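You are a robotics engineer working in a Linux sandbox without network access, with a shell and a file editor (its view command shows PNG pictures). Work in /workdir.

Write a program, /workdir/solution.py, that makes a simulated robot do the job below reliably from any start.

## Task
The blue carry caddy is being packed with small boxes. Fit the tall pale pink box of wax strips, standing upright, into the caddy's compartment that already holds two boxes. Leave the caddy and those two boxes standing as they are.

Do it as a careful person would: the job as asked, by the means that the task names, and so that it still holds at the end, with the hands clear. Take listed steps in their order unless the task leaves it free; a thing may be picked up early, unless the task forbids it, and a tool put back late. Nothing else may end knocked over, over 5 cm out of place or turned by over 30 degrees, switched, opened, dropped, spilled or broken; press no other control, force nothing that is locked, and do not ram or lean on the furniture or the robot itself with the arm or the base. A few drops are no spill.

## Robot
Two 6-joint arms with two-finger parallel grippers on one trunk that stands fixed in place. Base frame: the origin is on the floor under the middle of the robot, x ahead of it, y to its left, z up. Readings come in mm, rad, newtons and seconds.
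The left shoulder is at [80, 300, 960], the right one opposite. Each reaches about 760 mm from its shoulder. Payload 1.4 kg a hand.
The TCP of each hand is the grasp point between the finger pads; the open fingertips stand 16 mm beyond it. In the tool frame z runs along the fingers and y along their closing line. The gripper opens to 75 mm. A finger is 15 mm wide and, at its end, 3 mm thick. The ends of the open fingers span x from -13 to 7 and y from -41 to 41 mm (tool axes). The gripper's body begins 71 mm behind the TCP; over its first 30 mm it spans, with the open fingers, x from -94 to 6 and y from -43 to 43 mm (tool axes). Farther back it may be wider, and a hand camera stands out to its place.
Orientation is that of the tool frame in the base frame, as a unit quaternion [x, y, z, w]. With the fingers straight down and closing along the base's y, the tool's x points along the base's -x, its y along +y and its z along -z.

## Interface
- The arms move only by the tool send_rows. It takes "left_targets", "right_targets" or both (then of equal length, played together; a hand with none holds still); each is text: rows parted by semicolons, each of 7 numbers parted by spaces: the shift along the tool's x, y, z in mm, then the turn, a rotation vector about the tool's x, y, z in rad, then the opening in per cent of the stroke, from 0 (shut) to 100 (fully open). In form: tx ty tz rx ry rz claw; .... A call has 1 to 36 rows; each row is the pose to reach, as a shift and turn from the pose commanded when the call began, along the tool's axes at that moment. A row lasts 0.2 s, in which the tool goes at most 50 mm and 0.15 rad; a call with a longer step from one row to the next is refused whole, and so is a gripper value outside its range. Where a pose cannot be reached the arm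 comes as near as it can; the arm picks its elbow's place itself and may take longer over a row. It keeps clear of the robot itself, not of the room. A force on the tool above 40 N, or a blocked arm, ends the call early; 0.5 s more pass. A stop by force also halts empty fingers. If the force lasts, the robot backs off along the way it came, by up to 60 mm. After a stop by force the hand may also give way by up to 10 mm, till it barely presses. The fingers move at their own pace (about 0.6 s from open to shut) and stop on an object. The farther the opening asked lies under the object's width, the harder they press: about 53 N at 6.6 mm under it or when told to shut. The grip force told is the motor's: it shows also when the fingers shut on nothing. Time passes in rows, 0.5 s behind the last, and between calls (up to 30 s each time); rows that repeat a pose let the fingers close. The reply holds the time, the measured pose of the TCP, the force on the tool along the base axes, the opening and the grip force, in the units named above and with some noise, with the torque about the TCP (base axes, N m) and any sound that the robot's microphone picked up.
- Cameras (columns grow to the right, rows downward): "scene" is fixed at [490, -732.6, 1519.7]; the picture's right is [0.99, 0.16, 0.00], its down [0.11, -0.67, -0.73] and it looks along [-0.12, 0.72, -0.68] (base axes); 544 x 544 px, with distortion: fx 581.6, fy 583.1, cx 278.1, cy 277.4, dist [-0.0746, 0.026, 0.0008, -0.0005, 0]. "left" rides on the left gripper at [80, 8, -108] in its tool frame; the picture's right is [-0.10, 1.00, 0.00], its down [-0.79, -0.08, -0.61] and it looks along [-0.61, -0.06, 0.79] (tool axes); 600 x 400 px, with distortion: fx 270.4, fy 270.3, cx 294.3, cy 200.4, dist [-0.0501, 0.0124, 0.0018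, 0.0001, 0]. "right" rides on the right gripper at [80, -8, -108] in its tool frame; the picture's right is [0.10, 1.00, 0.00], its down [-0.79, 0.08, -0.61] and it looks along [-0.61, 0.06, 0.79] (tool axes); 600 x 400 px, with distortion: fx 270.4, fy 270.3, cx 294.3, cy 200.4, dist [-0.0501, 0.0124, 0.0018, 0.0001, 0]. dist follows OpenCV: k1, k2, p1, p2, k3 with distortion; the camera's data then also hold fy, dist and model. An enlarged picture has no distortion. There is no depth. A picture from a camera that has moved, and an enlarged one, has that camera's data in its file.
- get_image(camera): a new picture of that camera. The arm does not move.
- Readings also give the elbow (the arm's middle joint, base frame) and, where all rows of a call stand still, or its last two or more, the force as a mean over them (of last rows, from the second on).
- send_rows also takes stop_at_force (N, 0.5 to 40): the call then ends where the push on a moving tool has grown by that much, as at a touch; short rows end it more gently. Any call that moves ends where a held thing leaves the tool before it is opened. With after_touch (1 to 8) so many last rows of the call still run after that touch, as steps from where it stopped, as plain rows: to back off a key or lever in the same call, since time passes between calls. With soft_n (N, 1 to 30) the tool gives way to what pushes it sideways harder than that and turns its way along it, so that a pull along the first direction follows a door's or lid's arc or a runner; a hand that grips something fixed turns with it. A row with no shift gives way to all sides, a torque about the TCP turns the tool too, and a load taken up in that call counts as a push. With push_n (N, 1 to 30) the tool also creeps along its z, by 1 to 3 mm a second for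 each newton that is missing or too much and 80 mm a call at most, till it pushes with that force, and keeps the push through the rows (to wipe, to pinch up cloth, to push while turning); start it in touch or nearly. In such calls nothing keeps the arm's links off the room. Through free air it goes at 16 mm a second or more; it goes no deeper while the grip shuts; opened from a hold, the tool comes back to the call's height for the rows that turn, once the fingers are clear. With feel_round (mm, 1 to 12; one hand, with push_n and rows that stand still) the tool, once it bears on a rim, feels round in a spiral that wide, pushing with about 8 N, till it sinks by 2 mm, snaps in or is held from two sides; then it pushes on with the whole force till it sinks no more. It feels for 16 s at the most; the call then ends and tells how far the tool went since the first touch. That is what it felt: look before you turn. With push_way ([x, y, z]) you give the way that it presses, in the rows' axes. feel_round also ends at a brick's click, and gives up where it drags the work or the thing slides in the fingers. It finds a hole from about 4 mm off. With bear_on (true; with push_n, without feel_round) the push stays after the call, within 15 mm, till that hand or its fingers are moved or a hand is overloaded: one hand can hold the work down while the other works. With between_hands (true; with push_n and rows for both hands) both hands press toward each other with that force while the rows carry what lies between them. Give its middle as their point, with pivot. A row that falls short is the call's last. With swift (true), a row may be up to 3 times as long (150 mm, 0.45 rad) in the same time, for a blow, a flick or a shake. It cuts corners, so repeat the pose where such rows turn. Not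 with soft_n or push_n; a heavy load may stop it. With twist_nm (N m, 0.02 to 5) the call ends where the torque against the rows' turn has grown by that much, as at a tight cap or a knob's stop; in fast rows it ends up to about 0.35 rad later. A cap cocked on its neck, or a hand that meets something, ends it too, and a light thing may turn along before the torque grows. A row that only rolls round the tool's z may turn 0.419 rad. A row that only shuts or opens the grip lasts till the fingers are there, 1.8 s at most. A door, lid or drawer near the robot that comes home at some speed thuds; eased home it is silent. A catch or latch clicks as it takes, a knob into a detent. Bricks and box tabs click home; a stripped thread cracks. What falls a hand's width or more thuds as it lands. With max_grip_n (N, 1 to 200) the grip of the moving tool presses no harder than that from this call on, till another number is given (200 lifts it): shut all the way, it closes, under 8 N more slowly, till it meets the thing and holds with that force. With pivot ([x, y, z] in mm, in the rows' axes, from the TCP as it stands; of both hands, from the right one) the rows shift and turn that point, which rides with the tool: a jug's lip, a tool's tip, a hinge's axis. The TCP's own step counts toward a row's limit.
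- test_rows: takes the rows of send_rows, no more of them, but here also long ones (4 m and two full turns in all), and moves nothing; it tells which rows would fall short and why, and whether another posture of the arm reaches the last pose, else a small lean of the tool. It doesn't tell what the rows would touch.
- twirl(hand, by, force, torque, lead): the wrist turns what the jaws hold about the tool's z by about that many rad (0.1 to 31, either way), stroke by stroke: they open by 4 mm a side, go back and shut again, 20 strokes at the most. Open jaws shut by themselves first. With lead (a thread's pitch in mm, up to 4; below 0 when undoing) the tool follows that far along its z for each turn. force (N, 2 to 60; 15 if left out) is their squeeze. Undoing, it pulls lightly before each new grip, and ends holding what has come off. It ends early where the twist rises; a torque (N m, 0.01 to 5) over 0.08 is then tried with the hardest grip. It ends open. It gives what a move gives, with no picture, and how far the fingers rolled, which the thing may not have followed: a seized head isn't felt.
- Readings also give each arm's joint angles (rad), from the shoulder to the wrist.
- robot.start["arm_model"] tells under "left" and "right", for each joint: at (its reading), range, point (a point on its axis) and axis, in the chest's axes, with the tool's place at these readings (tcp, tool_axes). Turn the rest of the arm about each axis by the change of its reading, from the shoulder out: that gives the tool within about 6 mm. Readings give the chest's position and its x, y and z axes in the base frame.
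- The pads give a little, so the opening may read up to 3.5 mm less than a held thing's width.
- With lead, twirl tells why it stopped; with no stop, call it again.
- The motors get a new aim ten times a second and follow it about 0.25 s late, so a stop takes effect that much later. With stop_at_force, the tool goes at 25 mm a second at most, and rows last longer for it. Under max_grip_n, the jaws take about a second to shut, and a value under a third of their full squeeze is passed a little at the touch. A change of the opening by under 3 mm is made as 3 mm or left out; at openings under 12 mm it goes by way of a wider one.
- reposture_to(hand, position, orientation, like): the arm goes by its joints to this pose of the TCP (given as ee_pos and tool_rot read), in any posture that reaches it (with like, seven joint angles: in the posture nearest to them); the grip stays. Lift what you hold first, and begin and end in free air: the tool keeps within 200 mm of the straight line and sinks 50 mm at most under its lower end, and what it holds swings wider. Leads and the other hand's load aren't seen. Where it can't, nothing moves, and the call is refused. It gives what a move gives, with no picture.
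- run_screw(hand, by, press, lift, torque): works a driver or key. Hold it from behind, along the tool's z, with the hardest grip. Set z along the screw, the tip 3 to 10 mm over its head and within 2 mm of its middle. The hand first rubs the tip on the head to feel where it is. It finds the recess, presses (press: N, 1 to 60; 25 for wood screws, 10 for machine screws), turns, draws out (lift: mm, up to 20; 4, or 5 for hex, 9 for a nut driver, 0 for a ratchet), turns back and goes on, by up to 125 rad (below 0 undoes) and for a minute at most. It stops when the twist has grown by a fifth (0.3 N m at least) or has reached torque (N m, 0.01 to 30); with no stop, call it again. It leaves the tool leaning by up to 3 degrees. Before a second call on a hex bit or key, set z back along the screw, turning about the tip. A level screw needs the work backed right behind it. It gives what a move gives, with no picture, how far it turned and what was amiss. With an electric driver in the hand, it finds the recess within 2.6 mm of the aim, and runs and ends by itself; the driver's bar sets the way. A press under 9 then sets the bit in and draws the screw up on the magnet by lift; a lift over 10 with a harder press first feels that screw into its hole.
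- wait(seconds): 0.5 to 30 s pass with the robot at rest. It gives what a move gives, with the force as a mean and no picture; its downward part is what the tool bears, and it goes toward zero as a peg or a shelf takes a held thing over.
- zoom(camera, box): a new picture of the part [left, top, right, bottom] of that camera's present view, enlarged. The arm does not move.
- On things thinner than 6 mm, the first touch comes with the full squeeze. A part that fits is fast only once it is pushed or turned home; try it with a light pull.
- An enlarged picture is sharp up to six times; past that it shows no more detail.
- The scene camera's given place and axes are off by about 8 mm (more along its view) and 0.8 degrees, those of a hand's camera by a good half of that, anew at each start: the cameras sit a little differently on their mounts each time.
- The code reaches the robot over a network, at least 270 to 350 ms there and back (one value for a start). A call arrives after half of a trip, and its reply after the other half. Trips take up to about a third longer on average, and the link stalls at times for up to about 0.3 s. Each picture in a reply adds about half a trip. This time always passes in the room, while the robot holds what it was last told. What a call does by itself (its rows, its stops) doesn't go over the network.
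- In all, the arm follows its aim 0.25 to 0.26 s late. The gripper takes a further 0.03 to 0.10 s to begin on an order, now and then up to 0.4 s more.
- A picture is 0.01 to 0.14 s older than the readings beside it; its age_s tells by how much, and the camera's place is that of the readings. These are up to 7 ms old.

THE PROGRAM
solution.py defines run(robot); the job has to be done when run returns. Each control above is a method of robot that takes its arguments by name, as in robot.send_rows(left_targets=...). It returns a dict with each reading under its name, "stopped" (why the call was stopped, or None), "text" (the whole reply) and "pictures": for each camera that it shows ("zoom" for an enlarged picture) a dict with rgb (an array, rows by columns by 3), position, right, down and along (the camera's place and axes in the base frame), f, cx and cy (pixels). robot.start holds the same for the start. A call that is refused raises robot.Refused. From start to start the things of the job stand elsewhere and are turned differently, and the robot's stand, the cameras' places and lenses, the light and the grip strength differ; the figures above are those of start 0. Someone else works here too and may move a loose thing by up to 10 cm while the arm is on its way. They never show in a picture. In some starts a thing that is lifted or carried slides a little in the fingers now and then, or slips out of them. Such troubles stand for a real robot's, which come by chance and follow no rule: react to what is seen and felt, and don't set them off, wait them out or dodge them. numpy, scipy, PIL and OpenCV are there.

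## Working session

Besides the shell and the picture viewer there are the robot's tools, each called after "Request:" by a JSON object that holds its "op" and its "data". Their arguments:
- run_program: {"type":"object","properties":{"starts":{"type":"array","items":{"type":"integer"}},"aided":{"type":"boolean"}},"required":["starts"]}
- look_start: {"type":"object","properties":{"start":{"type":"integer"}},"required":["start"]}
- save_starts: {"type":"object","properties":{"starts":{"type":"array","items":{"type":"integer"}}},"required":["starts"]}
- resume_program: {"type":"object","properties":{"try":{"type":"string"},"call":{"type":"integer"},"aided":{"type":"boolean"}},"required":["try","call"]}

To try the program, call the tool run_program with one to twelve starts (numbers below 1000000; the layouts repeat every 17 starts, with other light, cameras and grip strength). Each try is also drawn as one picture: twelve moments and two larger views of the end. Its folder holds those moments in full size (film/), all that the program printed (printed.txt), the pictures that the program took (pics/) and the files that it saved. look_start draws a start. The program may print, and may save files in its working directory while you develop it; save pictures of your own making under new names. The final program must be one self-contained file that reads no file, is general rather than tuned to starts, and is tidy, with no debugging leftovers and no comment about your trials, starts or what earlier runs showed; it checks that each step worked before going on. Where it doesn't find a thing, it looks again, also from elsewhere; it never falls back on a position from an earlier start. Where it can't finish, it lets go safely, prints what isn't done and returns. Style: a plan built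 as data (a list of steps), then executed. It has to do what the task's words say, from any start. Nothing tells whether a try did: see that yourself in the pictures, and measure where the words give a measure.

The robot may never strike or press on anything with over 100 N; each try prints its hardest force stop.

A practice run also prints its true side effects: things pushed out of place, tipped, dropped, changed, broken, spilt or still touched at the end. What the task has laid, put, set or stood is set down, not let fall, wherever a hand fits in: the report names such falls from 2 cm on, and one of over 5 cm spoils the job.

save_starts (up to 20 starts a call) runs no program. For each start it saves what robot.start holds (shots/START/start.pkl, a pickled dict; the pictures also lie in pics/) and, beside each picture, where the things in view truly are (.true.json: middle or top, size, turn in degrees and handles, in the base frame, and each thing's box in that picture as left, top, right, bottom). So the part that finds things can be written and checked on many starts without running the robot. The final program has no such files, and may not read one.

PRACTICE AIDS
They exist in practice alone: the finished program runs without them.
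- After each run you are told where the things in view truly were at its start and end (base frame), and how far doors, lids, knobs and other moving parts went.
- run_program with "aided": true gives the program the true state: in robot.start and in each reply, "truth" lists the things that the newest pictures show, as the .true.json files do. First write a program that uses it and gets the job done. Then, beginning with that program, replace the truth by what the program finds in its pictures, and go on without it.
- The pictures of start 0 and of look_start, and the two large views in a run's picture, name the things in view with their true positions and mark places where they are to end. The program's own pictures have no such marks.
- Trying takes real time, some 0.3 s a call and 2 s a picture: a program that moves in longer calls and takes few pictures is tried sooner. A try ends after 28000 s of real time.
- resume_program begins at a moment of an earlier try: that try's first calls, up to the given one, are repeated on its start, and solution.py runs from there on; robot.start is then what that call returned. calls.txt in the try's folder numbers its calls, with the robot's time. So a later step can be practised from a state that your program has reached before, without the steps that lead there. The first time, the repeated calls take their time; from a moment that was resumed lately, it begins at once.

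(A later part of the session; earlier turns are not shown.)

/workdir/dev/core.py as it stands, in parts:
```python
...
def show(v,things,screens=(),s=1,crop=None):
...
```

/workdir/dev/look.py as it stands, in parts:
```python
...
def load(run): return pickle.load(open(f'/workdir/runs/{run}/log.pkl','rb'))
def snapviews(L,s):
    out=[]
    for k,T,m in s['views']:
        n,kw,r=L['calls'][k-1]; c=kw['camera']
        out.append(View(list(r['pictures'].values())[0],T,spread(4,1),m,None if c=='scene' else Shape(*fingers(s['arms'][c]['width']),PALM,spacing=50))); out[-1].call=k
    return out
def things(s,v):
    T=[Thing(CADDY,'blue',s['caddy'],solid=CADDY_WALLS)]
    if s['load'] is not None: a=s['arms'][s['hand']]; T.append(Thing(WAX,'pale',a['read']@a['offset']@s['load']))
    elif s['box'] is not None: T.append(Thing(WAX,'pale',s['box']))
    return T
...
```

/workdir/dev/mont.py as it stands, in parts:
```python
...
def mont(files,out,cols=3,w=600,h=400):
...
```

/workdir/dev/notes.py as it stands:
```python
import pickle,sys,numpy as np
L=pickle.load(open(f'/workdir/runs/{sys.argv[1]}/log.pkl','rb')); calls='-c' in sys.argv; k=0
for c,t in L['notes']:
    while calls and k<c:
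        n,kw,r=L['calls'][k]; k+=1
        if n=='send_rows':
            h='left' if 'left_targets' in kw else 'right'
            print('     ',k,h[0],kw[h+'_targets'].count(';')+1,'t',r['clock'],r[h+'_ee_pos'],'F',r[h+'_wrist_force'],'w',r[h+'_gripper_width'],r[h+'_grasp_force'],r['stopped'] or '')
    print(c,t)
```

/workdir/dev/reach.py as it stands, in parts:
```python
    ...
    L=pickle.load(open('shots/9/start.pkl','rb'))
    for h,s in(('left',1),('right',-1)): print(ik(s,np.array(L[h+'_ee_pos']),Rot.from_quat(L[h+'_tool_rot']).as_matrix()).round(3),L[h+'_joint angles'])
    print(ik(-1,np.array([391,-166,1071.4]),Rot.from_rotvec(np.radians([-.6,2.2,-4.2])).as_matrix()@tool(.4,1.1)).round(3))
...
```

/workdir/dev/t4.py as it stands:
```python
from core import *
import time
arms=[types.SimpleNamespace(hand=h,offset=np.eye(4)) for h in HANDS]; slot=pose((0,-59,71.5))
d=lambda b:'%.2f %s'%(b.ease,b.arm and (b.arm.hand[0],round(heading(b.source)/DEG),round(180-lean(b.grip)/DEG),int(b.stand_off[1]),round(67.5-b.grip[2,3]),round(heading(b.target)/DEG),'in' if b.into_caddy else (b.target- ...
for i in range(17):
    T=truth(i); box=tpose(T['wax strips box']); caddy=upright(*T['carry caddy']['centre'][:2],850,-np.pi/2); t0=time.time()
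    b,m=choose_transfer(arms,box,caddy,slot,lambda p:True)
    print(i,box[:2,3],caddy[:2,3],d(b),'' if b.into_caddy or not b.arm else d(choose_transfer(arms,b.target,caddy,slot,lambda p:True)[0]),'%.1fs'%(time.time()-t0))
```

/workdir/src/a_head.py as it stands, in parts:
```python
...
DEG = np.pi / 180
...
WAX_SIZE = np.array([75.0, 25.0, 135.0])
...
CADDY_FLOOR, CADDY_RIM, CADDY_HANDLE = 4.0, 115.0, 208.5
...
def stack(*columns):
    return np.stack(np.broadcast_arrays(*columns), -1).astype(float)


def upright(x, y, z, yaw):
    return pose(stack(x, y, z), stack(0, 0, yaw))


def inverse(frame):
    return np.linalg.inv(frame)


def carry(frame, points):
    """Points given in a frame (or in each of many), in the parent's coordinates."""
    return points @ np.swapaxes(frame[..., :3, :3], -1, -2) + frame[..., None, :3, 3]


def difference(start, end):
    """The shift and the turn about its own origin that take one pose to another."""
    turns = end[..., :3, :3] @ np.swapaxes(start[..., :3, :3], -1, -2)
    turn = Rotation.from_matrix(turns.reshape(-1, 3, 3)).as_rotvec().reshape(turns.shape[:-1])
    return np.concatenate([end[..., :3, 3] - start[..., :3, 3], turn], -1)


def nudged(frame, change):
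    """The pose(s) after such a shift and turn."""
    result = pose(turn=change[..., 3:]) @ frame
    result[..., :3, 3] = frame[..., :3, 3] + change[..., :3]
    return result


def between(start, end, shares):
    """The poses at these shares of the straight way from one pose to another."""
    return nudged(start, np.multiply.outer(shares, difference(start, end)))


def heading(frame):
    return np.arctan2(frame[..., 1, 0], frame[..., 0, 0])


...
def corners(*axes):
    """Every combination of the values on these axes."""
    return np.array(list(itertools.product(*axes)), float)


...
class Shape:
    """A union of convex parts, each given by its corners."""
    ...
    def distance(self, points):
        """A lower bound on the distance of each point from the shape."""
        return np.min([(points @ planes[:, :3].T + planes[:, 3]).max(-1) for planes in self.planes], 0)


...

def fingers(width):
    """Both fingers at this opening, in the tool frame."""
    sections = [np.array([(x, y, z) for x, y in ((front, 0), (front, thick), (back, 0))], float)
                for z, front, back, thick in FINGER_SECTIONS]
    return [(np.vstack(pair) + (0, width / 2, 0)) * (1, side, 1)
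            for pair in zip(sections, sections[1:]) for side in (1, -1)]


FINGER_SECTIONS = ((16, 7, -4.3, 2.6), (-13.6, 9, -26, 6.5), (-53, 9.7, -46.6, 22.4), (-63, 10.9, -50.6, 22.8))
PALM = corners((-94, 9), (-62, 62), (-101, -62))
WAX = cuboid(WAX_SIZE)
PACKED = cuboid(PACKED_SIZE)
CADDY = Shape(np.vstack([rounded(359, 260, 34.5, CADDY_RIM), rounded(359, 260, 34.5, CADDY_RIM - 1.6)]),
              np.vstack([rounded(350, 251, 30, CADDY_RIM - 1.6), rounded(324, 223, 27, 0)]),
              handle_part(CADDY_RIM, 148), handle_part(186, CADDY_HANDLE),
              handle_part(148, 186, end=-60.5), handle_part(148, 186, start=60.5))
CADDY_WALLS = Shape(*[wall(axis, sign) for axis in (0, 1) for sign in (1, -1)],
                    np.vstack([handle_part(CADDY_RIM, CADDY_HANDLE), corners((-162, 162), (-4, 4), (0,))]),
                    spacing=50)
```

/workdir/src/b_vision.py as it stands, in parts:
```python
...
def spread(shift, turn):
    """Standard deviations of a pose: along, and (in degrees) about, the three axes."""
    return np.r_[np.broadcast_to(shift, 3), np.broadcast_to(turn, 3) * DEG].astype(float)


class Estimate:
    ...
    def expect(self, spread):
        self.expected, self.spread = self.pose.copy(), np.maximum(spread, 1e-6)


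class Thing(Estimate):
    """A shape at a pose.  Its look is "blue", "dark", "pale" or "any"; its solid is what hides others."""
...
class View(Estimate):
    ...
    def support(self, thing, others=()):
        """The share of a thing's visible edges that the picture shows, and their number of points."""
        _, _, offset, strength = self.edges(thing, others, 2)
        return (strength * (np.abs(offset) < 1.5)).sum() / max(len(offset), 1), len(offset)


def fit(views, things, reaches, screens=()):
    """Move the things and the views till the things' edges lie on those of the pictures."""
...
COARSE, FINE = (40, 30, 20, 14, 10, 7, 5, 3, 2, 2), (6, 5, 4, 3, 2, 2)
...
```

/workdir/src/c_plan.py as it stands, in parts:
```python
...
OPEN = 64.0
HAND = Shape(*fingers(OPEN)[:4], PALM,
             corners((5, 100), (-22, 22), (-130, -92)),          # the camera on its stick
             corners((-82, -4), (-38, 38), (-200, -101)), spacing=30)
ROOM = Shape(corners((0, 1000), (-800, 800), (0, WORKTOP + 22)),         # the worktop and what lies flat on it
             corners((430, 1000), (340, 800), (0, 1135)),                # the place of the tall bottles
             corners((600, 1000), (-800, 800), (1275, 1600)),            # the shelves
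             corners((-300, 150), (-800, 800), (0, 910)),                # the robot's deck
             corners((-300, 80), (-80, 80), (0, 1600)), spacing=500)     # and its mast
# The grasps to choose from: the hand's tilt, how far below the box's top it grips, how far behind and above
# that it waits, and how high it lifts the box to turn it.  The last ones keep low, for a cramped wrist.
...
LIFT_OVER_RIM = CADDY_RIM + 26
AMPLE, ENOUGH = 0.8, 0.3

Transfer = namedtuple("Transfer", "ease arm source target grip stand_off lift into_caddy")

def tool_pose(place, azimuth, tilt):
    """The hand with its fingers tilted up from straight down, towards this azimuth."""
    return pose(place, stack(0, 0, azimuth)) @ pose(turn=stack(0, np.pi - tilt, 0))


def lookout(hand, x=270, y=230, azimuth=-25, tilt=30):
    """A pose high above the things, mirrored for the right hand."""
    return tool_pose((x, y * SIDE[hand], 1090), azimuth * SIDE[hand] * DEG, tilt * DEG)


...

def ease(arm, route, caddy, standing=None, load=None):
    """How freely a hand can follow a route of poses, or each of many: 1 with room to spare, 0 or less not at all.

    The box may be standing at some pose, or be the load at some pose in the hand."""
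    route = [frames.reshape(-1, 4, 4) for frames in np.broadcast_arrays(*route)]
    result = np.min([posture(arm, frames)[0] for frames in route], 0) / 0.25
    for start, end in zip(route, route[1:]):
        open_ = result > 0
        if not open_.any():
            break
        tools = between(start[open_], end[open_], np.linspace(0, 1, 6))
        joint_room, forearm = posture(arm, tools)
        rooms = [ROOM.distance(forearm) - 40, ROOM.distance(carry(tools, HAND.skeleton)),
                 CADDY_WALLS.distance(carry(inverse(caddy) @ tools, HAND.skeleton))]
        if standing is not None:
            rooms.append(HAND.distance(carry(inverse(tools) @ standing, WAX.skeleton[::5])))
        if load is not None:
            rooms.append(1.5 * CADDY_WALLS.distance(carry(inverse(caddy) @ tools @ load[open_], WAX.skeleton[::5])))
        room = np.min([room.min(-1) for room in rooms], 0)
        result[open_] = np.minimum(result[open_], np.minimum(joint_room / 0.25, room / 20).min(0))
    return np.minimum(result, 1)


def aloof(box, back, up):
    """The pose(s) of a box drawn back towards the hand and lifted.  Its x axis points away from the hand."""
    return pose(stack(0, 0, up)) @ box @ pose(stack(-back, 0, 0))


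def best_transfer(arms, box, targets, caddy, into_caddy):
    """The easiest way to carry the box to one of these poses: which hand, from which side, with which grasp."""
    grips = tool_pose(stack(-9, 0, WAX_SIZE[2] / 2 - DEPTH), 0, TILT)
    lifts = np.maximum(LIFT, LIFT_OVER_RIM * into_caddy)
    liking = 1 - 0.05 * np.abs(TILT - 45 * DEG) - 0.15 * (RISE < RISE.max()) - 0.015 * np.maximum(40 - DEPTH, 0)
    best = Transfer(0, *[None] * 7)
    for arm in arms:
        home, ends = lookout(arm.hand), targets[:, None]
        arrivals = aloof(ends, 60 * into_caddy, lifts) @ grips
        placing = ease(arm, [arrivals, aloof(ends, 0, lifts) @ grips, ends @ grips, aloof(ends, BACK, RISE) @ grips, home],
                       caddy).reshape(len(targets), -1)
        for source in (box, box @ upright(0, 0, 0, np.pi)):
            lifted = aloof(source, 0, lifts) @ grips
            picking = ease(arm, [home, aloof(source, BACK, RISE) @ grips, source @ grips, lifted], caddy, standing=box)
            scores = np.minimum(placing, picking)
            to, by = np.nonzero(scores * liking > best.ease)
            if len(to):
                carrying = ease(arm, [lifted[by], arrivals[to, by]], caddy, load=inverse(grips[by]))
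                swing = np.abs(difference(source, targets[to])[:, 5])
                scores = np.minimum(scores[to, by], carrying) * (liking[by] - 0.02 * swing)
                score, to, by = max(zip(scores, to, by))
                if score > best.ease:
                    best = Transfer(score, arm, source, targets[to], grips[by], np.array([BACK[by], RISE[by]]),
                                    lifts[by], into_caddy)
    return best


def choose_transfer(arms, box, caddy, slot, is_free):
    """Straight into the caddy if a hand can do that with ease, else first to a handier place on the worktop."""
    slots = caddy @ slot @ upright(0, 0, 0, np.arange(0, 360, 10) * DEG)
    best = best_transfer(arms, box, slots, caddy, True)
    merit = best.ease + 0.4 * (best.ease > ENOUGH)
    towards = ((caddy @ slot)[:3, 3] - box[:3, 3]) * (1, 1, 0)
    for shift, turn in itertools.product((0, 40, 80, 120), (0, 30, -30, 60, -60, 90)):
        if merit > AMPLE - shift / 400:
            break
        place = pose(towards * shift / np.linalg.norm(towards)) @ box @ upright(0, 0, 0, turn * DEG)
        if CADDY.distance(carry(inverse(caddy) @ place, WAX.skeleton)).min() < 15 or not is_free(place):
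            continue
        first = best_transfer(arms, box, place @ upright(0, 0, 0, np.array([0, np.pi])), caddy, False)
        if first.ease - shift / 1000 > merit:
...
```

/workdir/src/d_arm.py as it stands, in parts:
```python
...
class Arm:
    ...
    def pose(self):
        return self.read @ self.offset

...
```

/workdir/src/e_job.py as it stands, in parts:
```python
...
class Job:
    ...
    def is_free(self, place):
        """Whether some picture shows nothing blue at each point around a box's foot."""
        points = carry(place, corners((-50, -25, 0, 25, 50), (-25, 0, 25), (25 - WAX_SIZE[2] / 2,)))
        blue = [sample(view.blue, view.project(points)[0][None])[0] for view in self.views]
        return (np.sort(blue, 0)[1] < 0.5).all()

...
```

```bash
cd /workdir/dev && python look.py 010_start34 1 16; python - <<'E'
from look import *
L=load('010_start34')
for s in L['snaps'][1:3]:
    print(s['name'],s['caddy'][:3,3],heading(s['caddy'])/DEG,s['box'][:3,3],heading(s['box'])/DEG)
    for h,a in s['arms'].items(): d=difference(a['read'],a['read']@a['offset']); print(h,d[:3],d[3:]/DEG)
E
python notes.py 010_start34 -c | head -24 | cut -c1-150
```

```text
find the caddy and the box [ 601.15 -199.68  850.  ] -90.05605765922807 [410.48   9.2  917.5 ] 165.42453621926865
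left [-4.78  2.6  -0.61] [-0.35  1.66  0.61]
right [ 1.71 -1.8  -3.32] [-3.55  0.55 -2.08]
find the gap between the packed boxes [ 601.08 -199.86  850.  ] -90.11834774949092 [410.48   9.2  917.5 ] 165.42453621926865
left [-5.26  0.93 -1.19] [-0.93  1.46  0.52]
right [ 1.83 -1.55 -3.38] [-3.53  0.57 -2.12]
      1 l 17 t 4.1 [268.6, 232.6, 1087.8] F [-0.7, 1.2, -0.7] w 75.0 0.0 
      3 r 18 t 9.1 [268.7, -233.5, 1088.1] F [-1.8, -1.4, -2.2] w 75.0 0.1 
4 -- raise the hands cpu 0.6
      5 l 2 t 11.3 [269.2, 231.9, 1088.0] F [0.8, -0.3, -0.3] w 8.3 0.0 
      6 r 2 t 13.0 [268.8, -232.8, 1088.5] F [-0.5, -1.1, -2.2] w 8.2 0.1 
9 caddy 0.89
9 box 0.79 (0.38 0.37 0.04)
9 -- find the caddy and the box cpu 5.4
      10 l 7 t 21.4 [273.9, 378.4, 1090.7] F [0.2, -1.1, -3.0] w 8.3 0.0 
      11 r 9 t 24.1 [450.7, -193.5, 1097.2] F [-2.1, -0.8, -2.7] w 8.2 0.0 
      13 r 9 t 27.2 [271.3, -227.4, 1094.6] F [1.4, 1.6, 1.4] w 8.2 0.1 
13 pair -59.00 172.72 114.56 12.12
13 pair 59.00 8.92 5.35 -99.00
13 slot 114.56 -59.00 (110.00 -108.00) (0.87 220)
13 -- find the gap between the packed boxes cpu 6.5
13 plan 0.80 1.20 True
13 -- choose a hand and a grasp cpu 7.6
13 -- make room cpu 7.6
      14 r 2 t 30.9 [270.8, -226.9, 1094.4] F [0.8, 0.4, 1.5] w 63.6 0.1 
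14 -- open the hand cpu 7.6
      15 r 12 t 34.1 [319.6, 33.2, 1029.9] F [0.1, -5.8, -2.8] w 63.6 0.1 
15 -- go before the box cpu 7.6
16 sight box 0.13 (0.59 127) (0.08 303) [-4.6  6.3 -0.   0.  -0.   7.4] [ 0.9  0.4  5.8 -0.7 -1.3  0.9]
16 -- sight the box cpu 8.3
```

View /workdir/pics/m.png

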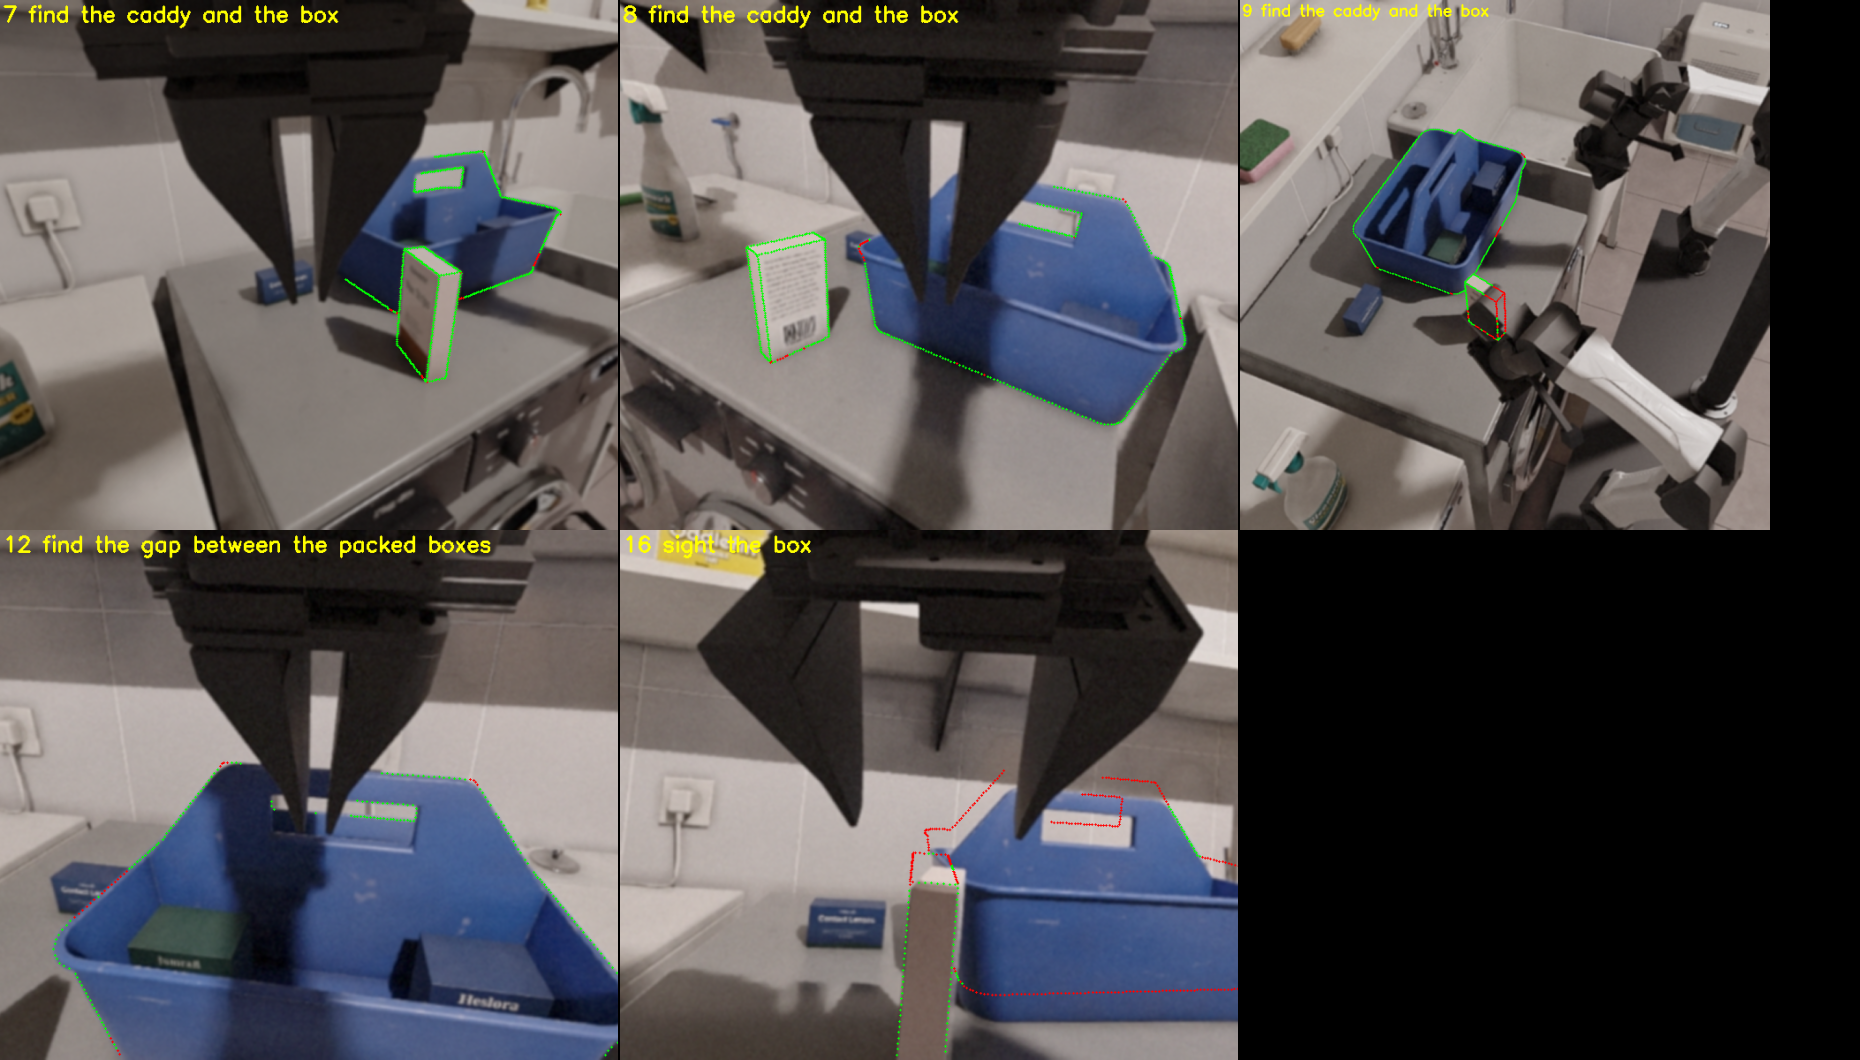

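```bash
cd /workdir/dev && cat > moved.py <<'E'
import pickle,sys,glob,numpy as np
for d in sorted(glob.glob(f'/workdir/runs/{sys.argv[1]}*')):
    try: L=pickle.load(open(d+'/log.pkl','rb')); C=[L['start']]+[c[2] for c in L['calls']]
    except Exception as e: continue
    seen={}; out=[]; gripped=False
    for k,r in enumerate(C):
        gripped|=max(r.get('left_grasp_force',0),r.get('right_grasp_force',0))>5
        for t in r.get('truth') or []:
            if 'centre' not in t or 'cotton' in t['name'] or (gripped and 'wax' in t['name']): continue
            c=np.array(t['centre']); o=seen.setdefault(t['name'],c)
            if np.abs(c-o).max()>4: out.append((k,t['name'],o,c)); seen[t['name']]=c
    if out: print(d,out)
print('checked')
E
python moved.py 0; for s in 38 36 43; do python notes.py 010_start$s | grep -E ' load | down ' | head -8| cut -c1-130; echo; done
```

```text
/workdir/runs/010_start34 [(12, 'nail brush', array([ 775., -375., 1317.]), array([ 823., -164., 1317.]))]
/workdir/runs/010_start41 [(12, 'nail brush', array([ 823., -214., 1317.]), array([ 775., -425., 1317.])), (26, 'nail brush', array([ 775., -425., 1317.]), array([ 823., -214., 1317.])), (26, 'nail brush', array([ 823., -214., 1317.]), array([ 775., -425., 1317.])), (27, 'nail brush', array([ 775., -425., 1317.]), array([ 823., -214., 1317.])), (27, 'nail brush', array([ 823., -214., 1317.]), array([ 775., -425., 1317.])), (28, 'nail brush', array([ 775., -425., 1317.]), array([ 823., -214., 1317.])), (28, 'nail brush', array([ 823., -214., 1317.]), array([ 775., -425., 1317.])), (29, 'nail brush', array([ 775., -425., 1317.]), array([ 823., -214., 1317.])), (29, 'nail brush', array([ 823., -214., 1317.]), array([ 775., -425., 1317.])), (30, 'nail brush', array([ 775., -425., 1317.]),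 array([ 823., -214., 1317.])), (30, 'nail brush', array([ 823., -214., 1317.]), array([ 775., -425., 1317.])), (31, 'nail brush', array([ 775., -425., 1317.]), array([ 823., -214., 1317.])), (31, 'nail brush', array([ 823., -214., 1317.]), array([ 775., -425., 1317.])), (32, 'nail brush', array([ 775., -425., 1317.]), array([ 823., -214., 1317.])), (32, 'nail brush', array([ 823., -214., 1317.]), array([ 775., -425., 1317.])), (33, 'nail brush', array([ 775., -425., 1317.]), array([ 823., -214., 1317.])), (35, 'nail brush', array([ 823., -214., 1317.]), array([ 775., -425., 1317.])), (37, 'nail brush', array([ 775., -425., 1317.]), array([ 823., -214., 1317.])), (37, 'nail brush', array([ 823., -214., 1317.]), array([ 775., -425., 1317.])), (38, 'nail brush', array([ 775., -425., 1317.]), array([ 823., -214., 1317.])), (38, 'nail brush', array([ 823., -214., 1317.]), array([ 775., -425., 1317.]))]
checked
24 load (0.99 53) [-3.  -0.7 -0.4 -0.  -0.1 -0.2] [-8.6   0.62 40.97]
26 load (0.98 53) [-3.5  0.2 -0.3 -0.  -1.1  0.1] [-9.12  0.51 37.83]
28 load (0.95 55) [17.3  0.3  8.2 -0.1 -0.9  0.2] [-8.06  0.48 57.11]
30 load (0.95 55) [-0.   0.   0.  -0.  -0.3  0. ] [-7.82  0.49 57.14]
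33 load (0.95 55) [ 0.6  0.1 -0.4 -0.   0.7  0.1] [-7.87  0.53 57.38]
35 down [ 2.2 -0.2  4.8 -0.6 -1.  -0.2]
35 -- set it down cpu 11.4

22 load (0.99 61) [ 0.7  0.3 -0.5  0.1 -1.5 -0.1] [-8.   -0.34 36.38]
24 load (0.96 73) [17.3  0.4 17.8  0.  -1.8  0.1] [-8.17 -0.75 61.42]
26 load (0.96 71) [-0.7 -0.   0.9 -0.1 -0.   0.1] [-9.27 -0.64 61.52]
28 load (0.97 71) [ 0.   0.  -0.  -0.1  0.   0.1] [-9.28 -0.49 61.52]
30 down [ 2.7  5.3 -1.7  1.  -0.3 -0. ]
30 -- set it down cpu 11.6
53 load (0.99 59) [-0.   0.4  0.5  0.1  1.7  0. ] [-8.36 -0.49 35.68]
55 load (0.98 61) [-1.9  0.1  0.2  0.1 -2.7 -0. ] [-8.03 -0.63 34.66]

24 load (0.93 55) [-3.8 -0.6 -2.3 -0.1 -1.6 -0.1] [-6.1   0.63 39.73]
26 load (0.84 64) [19.2  0.6 17.5 -0.1 -1.   0.3] [-7.83  0.32 65.7 ]
28 load (0.86 63) [-0.1  0.1  0.2 -0.1 -0.   0.2] [-8.01  0.5  65.8 ]
29 load (0.88 65) [ 0.2  0.   0.5 -0.  -0.7  0. ] [-7.46  0.51 66.35]
31 down [ 4.6 -0.4  9.2 -0.1 -0.6  0.2]
31 -- set it down cpu 11.4
55 load (0.89 55) [-1.6 -0.3 -1.3 -0.1  0.2  0. ] [-8.15  0.35 40.57]
57 load (0.97 55) [-0.7 -0.1  0.4 -0.  -0.4 -0. ] [-8.64  0.42 40.28]
```

```bash
cd /workdir/dev && cat > t9.py <<'E'
from look import *
def fk(model,q):
    T=np.eye(4); J=[]
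    for j,qq in zip(model['joints'],q):
        a=np.array(j['axis'],float); p=np.array(j['point'],float)
        J.append((T[:3,:3]@a,carry(T,p[None])[0]))
        T=T@pose(p)@pose(turn=a*(qq-j['at']))@pose(-p)
    return J
E1={'tool':[],'base':[],'joint':[],'zero':[],'half':[]}
for d in sorted(glob.glob('/workdir/runs/009*')+glob.glob('/workdir/runs/010*')):
    if d.endswith('34'): continue
    L=load(d.split('/')[-1]); am=L['start']['arm_model']
    if not E1['tool']: print(str(am['left'])[:600])
    obs={'left':[],'right':[]}
    for s in L['snaps']:
        for k,T,m in s['views']:
            n,kw,r=L['calls'][k-1]; h=kw['camera']
            if h=='scene' or 'gap' in s['name'] or 'result' in s['name']: continue
            q=[c[2][h+'_joint angles'] for c in L['calls'][:k] if h+'_joint angles' in c[2]][-1]
            obs[h].append((s['arms'][h]['read'],T,q))
    for h,O in obs.items():
        for (R0,T0,q0),(R1,T1,q1) in zip(O,O[1:]):
            if np.abs(np.subtract(q0,q1)).max()<0.4: continue
            def Jac(q,R): 
                return np.array([np.r_[np.cross(a,R[:3,3]-p-(0,0,960)),a] for i,(a,p) in enumerate(fk(am[h],q)) if i!=2]).T
            J0,J1=Jac(q0,R0),Jac(q1,R1); d0=difference(R0,T0); S=np.diag(np.array([.5,.5,.5,1.5,1.5,1.5])*DEG)**2; N=np.diag(spread(5,.3)**2)
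            dq=S@J0.T@np.linalg.solve(J0@S@J0.T+N,d0); res=d0-J0@dq
            P={'tool':R1@inverse(R0)@T0,'base':nudged(R1,d0),'joint':nudged(R1,J1@dq+res),'zero':R1}
            P['half']=between(P['tool'],P['base'],np.array(.5))
            for k in P: E1[k].append(np.linalg.norm(difference(P[k],T1).reshape(2,3),axis=1)/(1,DEG))
for k,v in E1.items(): v=np.array(v); print(k,len(v),'mean',v.mean(0),'max',v.max(0))
E
python t9.py
```

```text
{'at': [0.00279, 0.46461, 0.0, 1.62682, 1.04702, 1.57708, -0.00541], 'range': [[-2.58309, 3.01942], [-1.53589, 2.05949], [0.0, 0.0], [0.03491, 3.05433], [-1.53589, 1.53589], [0.03491, 3.10669], [-2.05949, 2.05949]], 'point': [[60.0, 300.0, -40.9], [80.0, 299.9, 0.0], [80.0, 299.9, 0.0], [198.3, 299.6, 236.0], [440.7, 298.9, 166.2], [480.4, 298.8, 92.3], [441.0, 299.2, 56.9]], 'axis': [[0.0, 0.0, -1.0], [0.0028, 1.0, 0.0], [0.0, 0.0, 0.0], [0.0028, 1.0, 0.0], [0.0028, 1.0, 0.0], [1.0, -0.0028, 0.0031], [-0.0031, -0.0062, 1.0]], 'slides': [False, False, False, False, False, False, False], 'tcp':Traceback (most recent call last):
  File "/workdir/dev/t9.py", line 26, in <module>
    J0,J1=Jac(q0,R0),Jac(q1,R1); d0=difference(R0,T0); S=np.diag(np.array([.5,.5,.5,1.5,1.5,1.5])*DEG)**2; N=np.diag(spread(5,.3)**2)
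          ~~~^^^^^^^
  File "/workdir/dev/t9.py", line 25, in Jac
    return np.array([np.r_[np.cross(a,R[:3,3]-p-(0,0,960)),a] for i,(a,p) in enumerate(fk(am[h],q)) if i!=2]).T
                                                                                       ~~^^^^^^^^^
  File "/workdir/dev/t9.py", line 4, in fk
    for j,qq in zip(model['joints'],q):
                    ~~~~~^^^^^^^^^^
KeyError: 'joints'
```

```bash
cd /workdir/dev && python - <<'E'
s=open('t9.py').read()
s=s.replace("for j,qq in zip(model['joints'],q):","for i,qq in enumerate(q):\n        j={k:model[k][i] for k in ('at','axis','point')}").replace("    if not E1['tool']: print(str(am['left'])[:600])\n","")
open('t9.py','w').write(s)
E
python t9.py
```

```text
tool 79 mean [2.54 0.99] max [9.07 3.2 ]
base 79 mean [4.34 1.11] max [17.38  2.74]
joint 79 mean [4.13 0.78] max [19.49  2.11]
zero 79 mean [8.36 2.55] max [16.87  5.49]
half 79 mean [3.17 0.89] max [9.97 2.84]
```

```bash
cd /workdir/dev && cat > t10.py <<'E'
from look import *
rng=np.random.default_rng(0); res={}
R={'c0':COARSE,'c1':COARSE[1:],'c3':COARSE[3:]}
for d in sorted(glob.glob('/workdir/runs/010*')):
    if d.endswith('34'): continue
    L=load(d.split('/')[-1])
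    for s in L['snaps']:
        if 'find the caddy' in s['name']: continue
        for v in snapviews(L,s):
            th=things(s,v); T=v.pose.copy(); sup=v.support(th[0],th[1:])
            for rep in range(2):
                e=rng.normal(size=6)*spread(3,1.4)
                for k,re in R.items():
                    v.pose=nudged(T,e); v.expect(spread(6,2)); c=Thing(CADDY,'blue',s['caddy'],spread((3,3,0),(0,0,.5)),CADDY_WALLS)
                    scr=[Thing(WAX,'pale',v.pose@inverse(T)@th[1].pose if s['load'] is not None else th[1].pose)]
                    fit([v],[c],re,scr); s2=v.support(c,scr)
                    err=np.linalg.norm(difference(inverse(s['caddy'])@T,inverse(c.pose)@v.pose).reshape(2,3),axis=1)/(1,DEG)
                    res.setdefault(k,[]).append((*err,*sup,*s2,np.linalg.norm(e[3:])/DEG))
for k,a in res.items():
    a=np.array(a); m=a[:,3]>60; bad=m&(a[:,4]<a[:,2]-.2)
    print(k,len(a),m.sum(),'lost',bad.sum(),'err pct 50/95/max',np.percentile(a[m&~bad,:2],[50,95,100],axis=0).T.ravel(),'few-points err',a[~m,1].mean(),a[~m,1].max(),a[~m,6].mean())
    print('   lost sup',np.sort(a[bad,4])[-8:],' good sup',np.sort(a[m&~bad,4])[:12])
E
python t10.py
```

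```text
c0 306 228 lost 0 err pct 50/95/max [ 0.83  6.56 10.92  0.23  1.7   4.13] few-points err 2.097608221835007 5.508962883178618 2.290623873494193
   lost sup []  good sup [0.2  0.22 0.22 0.22 0.22 0.23 0.23 0.26 0.27 0.28 0.31 0.32]
c1 306 228 lost 0 err pct 50/95/max [ 0.86  6.12 10.97  0.22  1.65  4.18] few-points err 2.090602174168375 5.508962883178618 2.290623873494193
   lost sup []  good sup [0.2  0.21 0.22 0.22 0.23 0.23 0.23 0.27 0.27 0.29 0.31 0.32]
c3 306 228 lost 0 err pct 50/95/max [ 0.89  6.56 10.97  0.23  1.75  4.21] few-points err 2.117289668582068 5.508962883178618 2.290623873494193
   lost sup []  good sup [0.11 0.2  0.2  0.21 0.22 0.22 0.23 0.24 0.27 0.27 0.27 0.32]
```

```bash
cd /workdir/dev && cat > t11.py <<'E'
from look import *
ims=[]
for d in sorted(glob.glob(f'/workdir/runs/{sys.argv[1]}*')):
    if d.endswith('010_start34'): continue
    L=load(d.split('/')[-1])
    for s in L['snaps']:
        for v in snapviews(L,s):
            th=things(s,v); sup=v.support(th[0],th[1:])
            if sup[0]<float(sys.argv[2]) and sup[1]>40:
                print(d[-7:],v.call,s['name'],sup)
                im=np.ascontiguousarray(show(v,th,s=1.5)[::-1,::-1]); cv2.putText(im,'%s %d %.2f'%(d[-3:],v.call,sup[0]),(3,24),0,.8,(0,255,255),2); ims.append(im)
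mont(ims[:: max(1,len(ims)//9)][:9],'/workdir/pics/m.png',3,630,420)
E
python t11.py 010 0.62
```

```text
start35 9 find the caddy and the box (np.float32(0.54740524), 366)
start36 9 find the caddy and the box (np.float32(0.5845757), 269)
start36 20 sight the box (np.float32(0.32210904), 109)
start36 22 sight (np.float32(0.43510973), 152)
start36 39 find the caddy and the box (np.float32(0.5784009), 269)
start36 51 sight the box (np.float32(0.26178968), 153)
start36 53 sight (np.float32(0.2312827), 153)
start39 18 sight the box (np.float32(0.52363133), 142)
start39 21 sight the box (np.float32(0.40152276), 148)
start39 24 sight the box (np.float32(0.4248989), 124)
start39 26 sight (np.float32(0.4613523), 123)
start39 29 sight (np.float32(0.57110935), 94)
start39 31 sight (np.float32(0.5110831), 101)
start39 48 sight the box (np.float32(0.3937076), 133)
start39 50 sight the box (np.float32(0.2940032), 127)
start39 52 sight (np.float32(0.34814098), 123)
start42 19 sight the box (np.float32(0.48693305), 112)
start42 22 sight the box (np.float32(0.21115468), 88)
start42 24 sight (np.float32(0.23078214), 86)
start43 18 sight the box (np.float32(0.4346043), 60)
start43 49 sight the box (np.float32(0.464931), 57)
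start44 9 find the caddy and the box (np.float32(0.53968364), 336)
start44 38 find the caddy and the box (np.float32(0.55874336), 339)
start44 46 sight the box (np.float32(0.5298056), 255)
start44 48 sight (np.float32(0.55612147), 166)
start44 63 find the caddy and the box (np.float32(0.5538569), 342)
start44 69 sight the box (np.float32(0.61034507), 322)
start44 71 sight the box (np.float32(0.5158871), 232)
start44 74 sight (np.float32(0.5667714), 207)
start44 76 sight (np.float32(0.59886885), 224)
start45 43 sight the box (np.float32(0.0), 48)
```

View /workdir/pics/m.png

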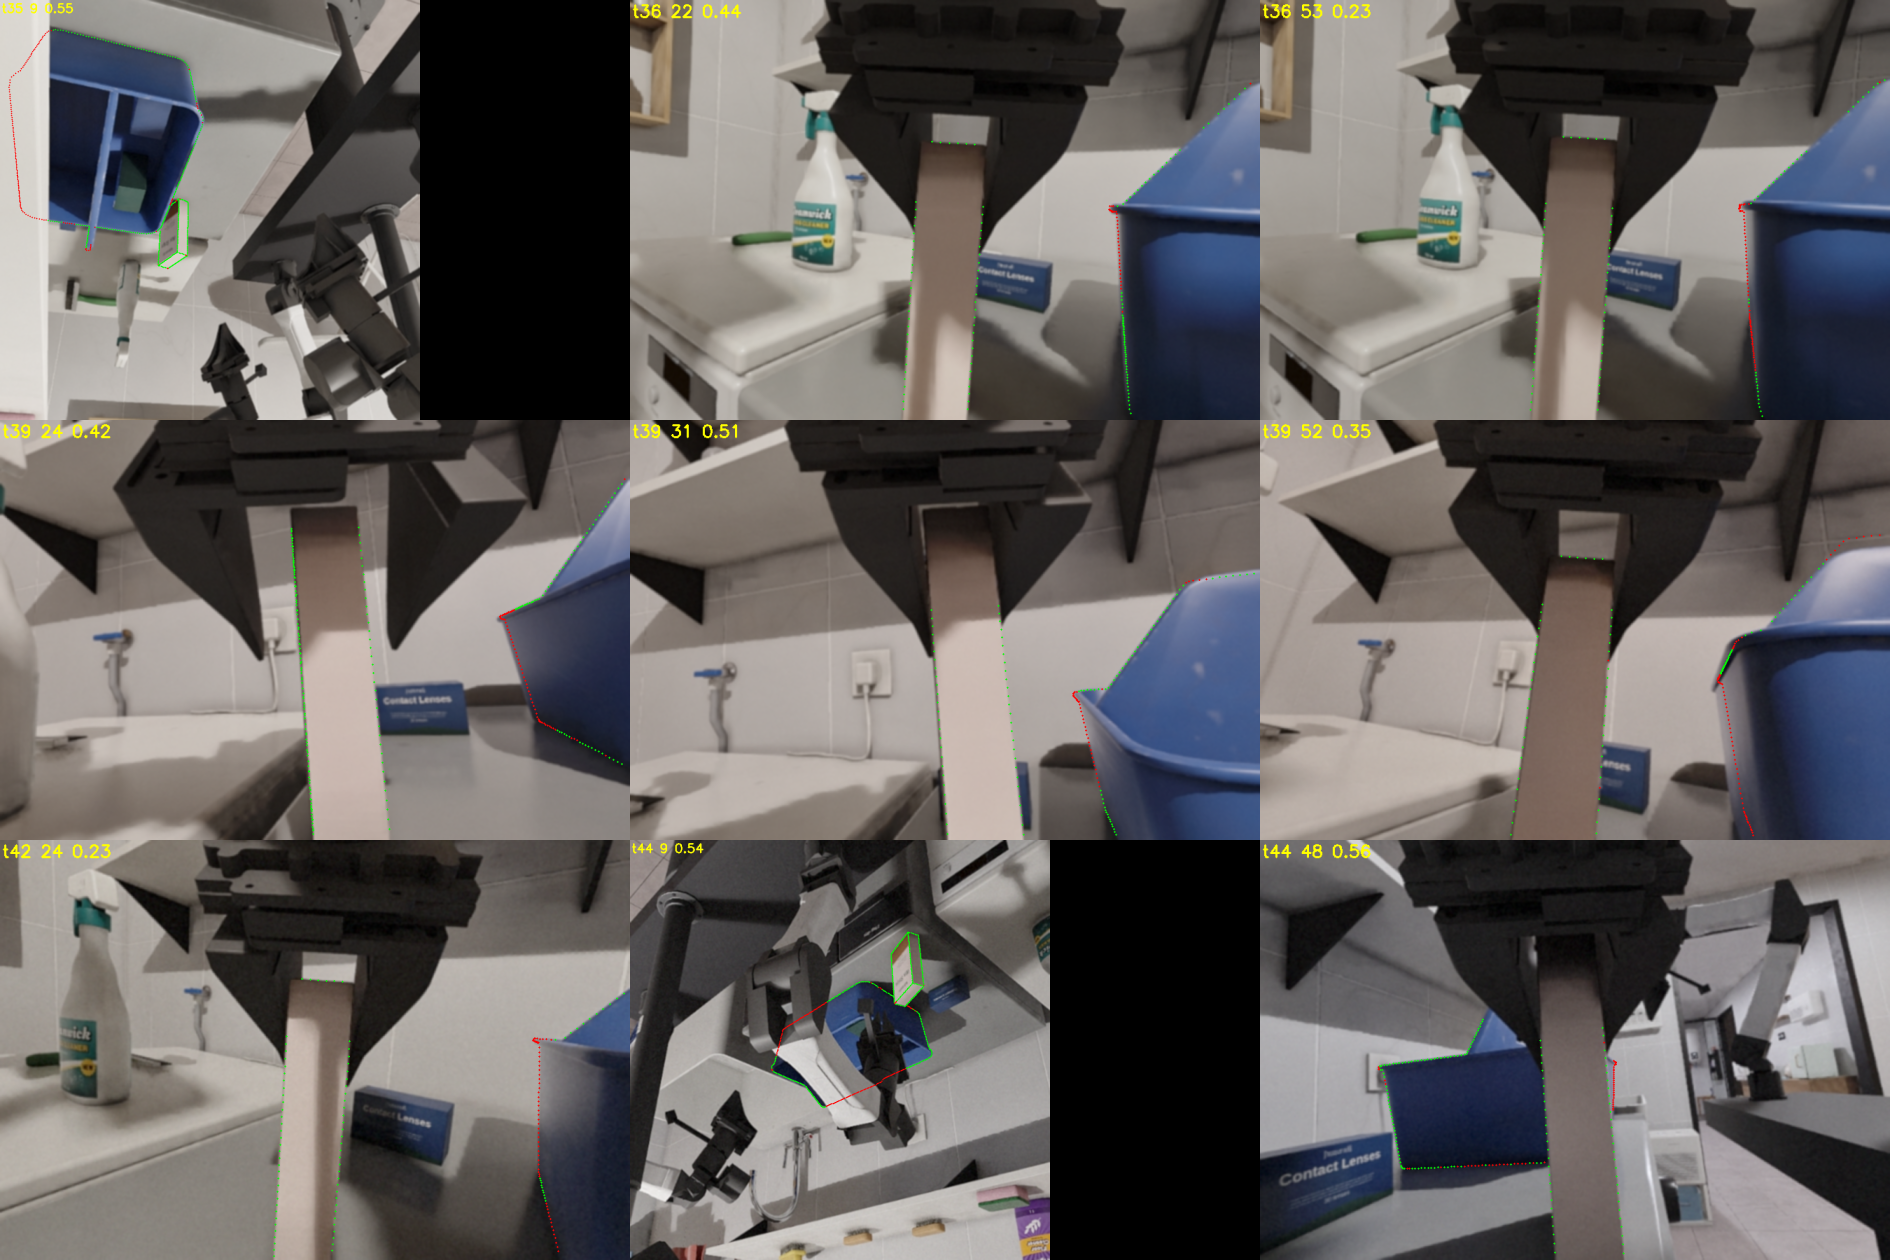

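```bash
cd /workdir && cp -r src dev/src_010 && python - <<'E'
s=open('src/a_head.py').read()
old=s[s.index("def fingers(width):"):s.index("WAX = cuboid")]
new='''def fingers(width):
    """Both fingers at this opening, in the tool frame."""
    profile = ((16, 7, -4.3, 2.6), (-13.6, 9, -26, 6.5), (-53, 9.7, -46.6, 22.4), (-70, 11, -53, 23))
    sections = [np.array([(front, 0, z), (front, thickness, z), (back, 0, z)]) for z, front, back, thickness in profile]
    return [(np.vstack(pair) + (0, width / 2, 0)) * (1, side, 1)
            for pair in zip(sections, sections[1:]) for side in (1, -1)]


PALM = corners((-94, 9), (-62, 62), (-101, -69))
'''
s=s.replace(old,new)
open('src/a_head.py','w').write(s)

s=open('src/c_plan.py').read()
s=s.replace("HAND = Shape(*fingers(OPEN)[:4], PALM,","HAND = Shape(*fingers(OPEN), PALM,")
a=s.index("# The grasps to choose from"); b=s.index("AMPLE, ENOUGH")
s=s[:a]+'''# The grasps to choose from: the hand's tilt, how far beyond the box's middle and below its top it grips, how
# far behind and above that it waits, and how high it lifts the box to turn it.  A deep grasp is the surest,
# a short one asks the least reach, and a low one suits a cramped wrist.
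DEEP = ((30, -14, 44), (40, -12, 44), (45, -9, 43), (50, -6, 42), (55, -3, 39), (60, 0, 35), (65, 3, 31))
SHORT = ((50, -15, 36), (55, -12, 33), (60, -10, 29), (65, -8, 26), (70, -8, 22))
LOW = tuple((tilt, -15, 42) for tilt in range(0, 61, 10))
TILT, ALONG, DEPTH, BACK, RISE, LIFT = np.array([(*grasp, 85, 85, 70) for grasp in DEEP + SHORT]
                                                + [(*grasp, 60, 15, 28) for grasp in LOW], float).T
GRIPS = tool_pose(stack(ALONG, 0, WAX_SIZE[2] / 2 - DEPTH), 0, TILT * DEG)
LIKING = 1 - 0.001 * np.abs(TILT - 45) - 0.15 * (RISE < RISE.max()) - 0.02 * np.maximum(40 - DEPTH, 0)
LIFT_OVER_RIM = CADDY_RIM + 36
'''+s[b:]
tp=s[s.index("def tool_pose("):s.index("def lookout(")]
s=s.replace(tp,"")
s=s.replace("def ease(arm, route, caddy, standing=None, load=None):","def ease(arm, route, caddy, standing=None, load=None, berth=20):")
s=s.replace('''    The box may be standing at some pose, or be the load at some pose in the hand."""''','''    The box may be standing at some pose, or be the load at some pose in the hand.  The berth is how far the
    hand would rather stay from the caddy."""''')
a=s.index("        rooms = [ROOM.distance"); b=s.index("    return np.minimum(result, 1)")
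s=s[:a]+'''        by_caddy = inverse(caddy) @ tools
        rooms = [joint_room[..., None] / 0.25, (ROOM.distance(forearm) - 40) / 20,
                 ROOM.distance(carry(tools, HAND.skeleton)) / 20,
                 CADDY_WALLS.distance(carry(by_caddy, HAND.skeleton)) / berth]
        if standing is not None:
            rooms.append(HAND.distance(carry(inverse(tools) @ standing, WAX.skeleton[::5])) / 18)
        if load is not None:
            rooms.append(CADDY_WALLS.distance(carry(by_caddy @ load[open_], WAX.skeleton[::5])) / 14)
        result[open_] = np.minimum(result[open_], np.min([room.min((0, 2)) for room in rooms], 0))
'''+s[b:]
a=s.index("def best_transfer(")
s=s[:a]+'''def best_transfer(arms, box, targets, caddy, into_caddy):
    """The easiest way to carry the box to one of these poses: which hand, from which side, with which grasp."""
    lifts, ends = np.maximum(LIFT, LIFT_OVER_RIM * into_caddy), targets[:, None]
    best = Transfer(0, *[None] * 7)
    for arm in arms:
        home = lookout(arm.hand)
        arrivals = aloof(ends, 60 * into_caddy, lifts) @ GRIPS
        route = [arrivals, aloof(ends, 0, lifts) @ GRIPS, ends @ GRIPS, aloof(ends, BACK, RISE) @ GRIPS, home]
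        placing = ease(arm, route, caddy, berth=12 if into_caddy else 20).reshape(len(targets), -1)
        for source in (box, box @ upright(0, 0, 0, np.pi)):
            lifted = aloof(source, 0, lifts) @ GRIPS
            route = [home, aloof(source, BACK, RISE) @ GRIPS, source @ GRIPS, lifted]
            scores = np.minimum(placing, ease(arm, route, caddy, standing=box))
            to, by = np.nonzero(scores * LIKING > best.ease)
            if len(to):
                carrying = ease(arm, [lifted[by], arrivals[to, by]], caddy, load=inverse(GRIPS[by]))
                turn = np.abs(difference(source, targets[to])[:, 5])
                score, to, by = max(zip(np.minimum(scores[to, by], carrying) * (LIKING[by] - 0.02 * turn), to, by))
                if score > best.ease:
                    best = Transfer(score, arm, source, targets[to], GRIPS[by], np.array([BACK[by], RISE[by]]),
                                    lifts[by], into_caddy)
    return best


def choose_transfer(arms, box, caddy, slot, is_free):
    """Straight into the caddy if a hand can do that with ease, else first to a handier place on the worktop."""
    slots = caddy @ slot @ upright(0, 0, 0, np.arange(0, 360, 10) * DEG)
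    best = best_transfer(arms, box, slots, caddy, True)
    merit = 2 * best.ease
    towards = ((caddy @ slot)[:3, 3] - box[:3, 3]) * (1, 1, 0)
    for shift, turn in itertools.product((0, 40, 80, 120), (0, 30, -30, 60, -60, 90)):
        if merit > AMPLE - shift / 400:
            break
        place = pose(towards * shift / np.linalg.norm(towards)) @ box @ upright(0, 0, 0, turn * DEG)
        if CADDY.distance(carry(inverse(caddy) @ place, WAX.skeleton)).min() < 15 or not is_free(place):
            continue
        first = best_transfer(arms, box, place @ upright(0, 0, 0, np.array([0, np.pi])), caddy, False)
        if first.ease - shift / 1000 > merit:
            second = best_transfer(arms, place, slots, caddy, True).ease
            both = min(first.ease, second) + 0.1 * second - shift / 1000
            if second > 0 and both > merit:
                best, merit = first, both
    return best
'''
s=s.replace("AMPLE, ENOUGH = 0.8, 0.3","AMPLE = 0.7             # the ease beyond which no better way is sought")
open('src/c_plan.py','w').write(s)
s=open('src/a_head.py').read()
s=s.replace("def inverse(frame):",tp+"def inverse(frame):")
open('src/a_head.py','w').write(s)
E
sed -i 's/b,m=choose_transfer/b=choose_transfer/; s/lambda p:True)\[0\])/lambda p:True))/' dev/t4.py; cd dev; python t4.py
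```

```text
0 [411.   9.] [ 600. -201.] 0.79 ('r', -16, 60, 85, 35, 0, 'in')  0.7s
1 [418. 120.] [ 593. -120.] 0.65 ('r', 69, 50, 85, 36, 0, 'in')  0.6s
2 [411.  75.] [ 562. -170.] 0.95 ('r', 26, 45, 85, 43, 0, 'in')  0.7s
3 [368. 223.] [ 633. -120.] 0.62 ('l', -19, 50, 15, 42, 41, [0.0, 0.0]) 0.66 ('r', 41, 65, 85, 26, 10, 'in') 3.3s
4 [367. 199.] [597. -70.] 0.67 ('l', -3, 65, 85, 26, -10, 'in')  0.5s
5 [540. 151.] [ 684. -170.] 0.96 ('l', 20, 45, 85, 43, 20, [10.0, -39.0]) 0.56 ('r', 20, 70, 85, 22, 10, 'in') 3.6s
6 [438.  98.] [ 650. -184.] 0.85 ('r', 72, 55, 85, 39, 0, 'in')  0.4s
7 [508.  28.] [ 710. -170.] 0.67 ('r', 34, 65, 85, 26, 10, 'in')  0.2s
8 [449.  48.] [ 550. -232.] 0.90 ('r', 29, 45, 85, 43, 0, 'in')  0.7s
9 [435. 218.] [ 506. -120.] 0.66 ('l', 32, 65, 85, 26, -10, 'in')  0.8s
10 [360. 231.] [494. -70.] 0.45 ('l', -69, 60, 15, 42, -39, [0.0, 0.0]) 0.78 ('l', -39, 60, 85, 35, 0, 'in') 4.7s
11 [457. 204.] [ 497. -120.] 0.28 ('l', 67, 20, 15, 42, 37, [0.0, 0.0]) 0.66 ('l', 37, 65, 85, 26, -10, 'in') 5.2s
12 [406. 157.] [614. -70.] 0.55 ('l', -44, 70, 85, 22, -10, 'in')  0.4s
13 [548.  89.] [ 600. -230.] 0.67 ('r', 27, 65, 85, 26, 10, 'in')  0.5s
14 [415. 255.] [473. -70.] 0.71 ('l', -32, 50, 85, 42, -20, 'in')  0.9s
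15 [444. 120.] [ 630. -120.] 0.87 ('r', 23, 55, 85, 39, 0, 'in')  0.4s
16 [453. 171.] [ 472. -120.] 0.72 ('l', -21, 60, 85, 29, -10, 'in')  0.8s
```

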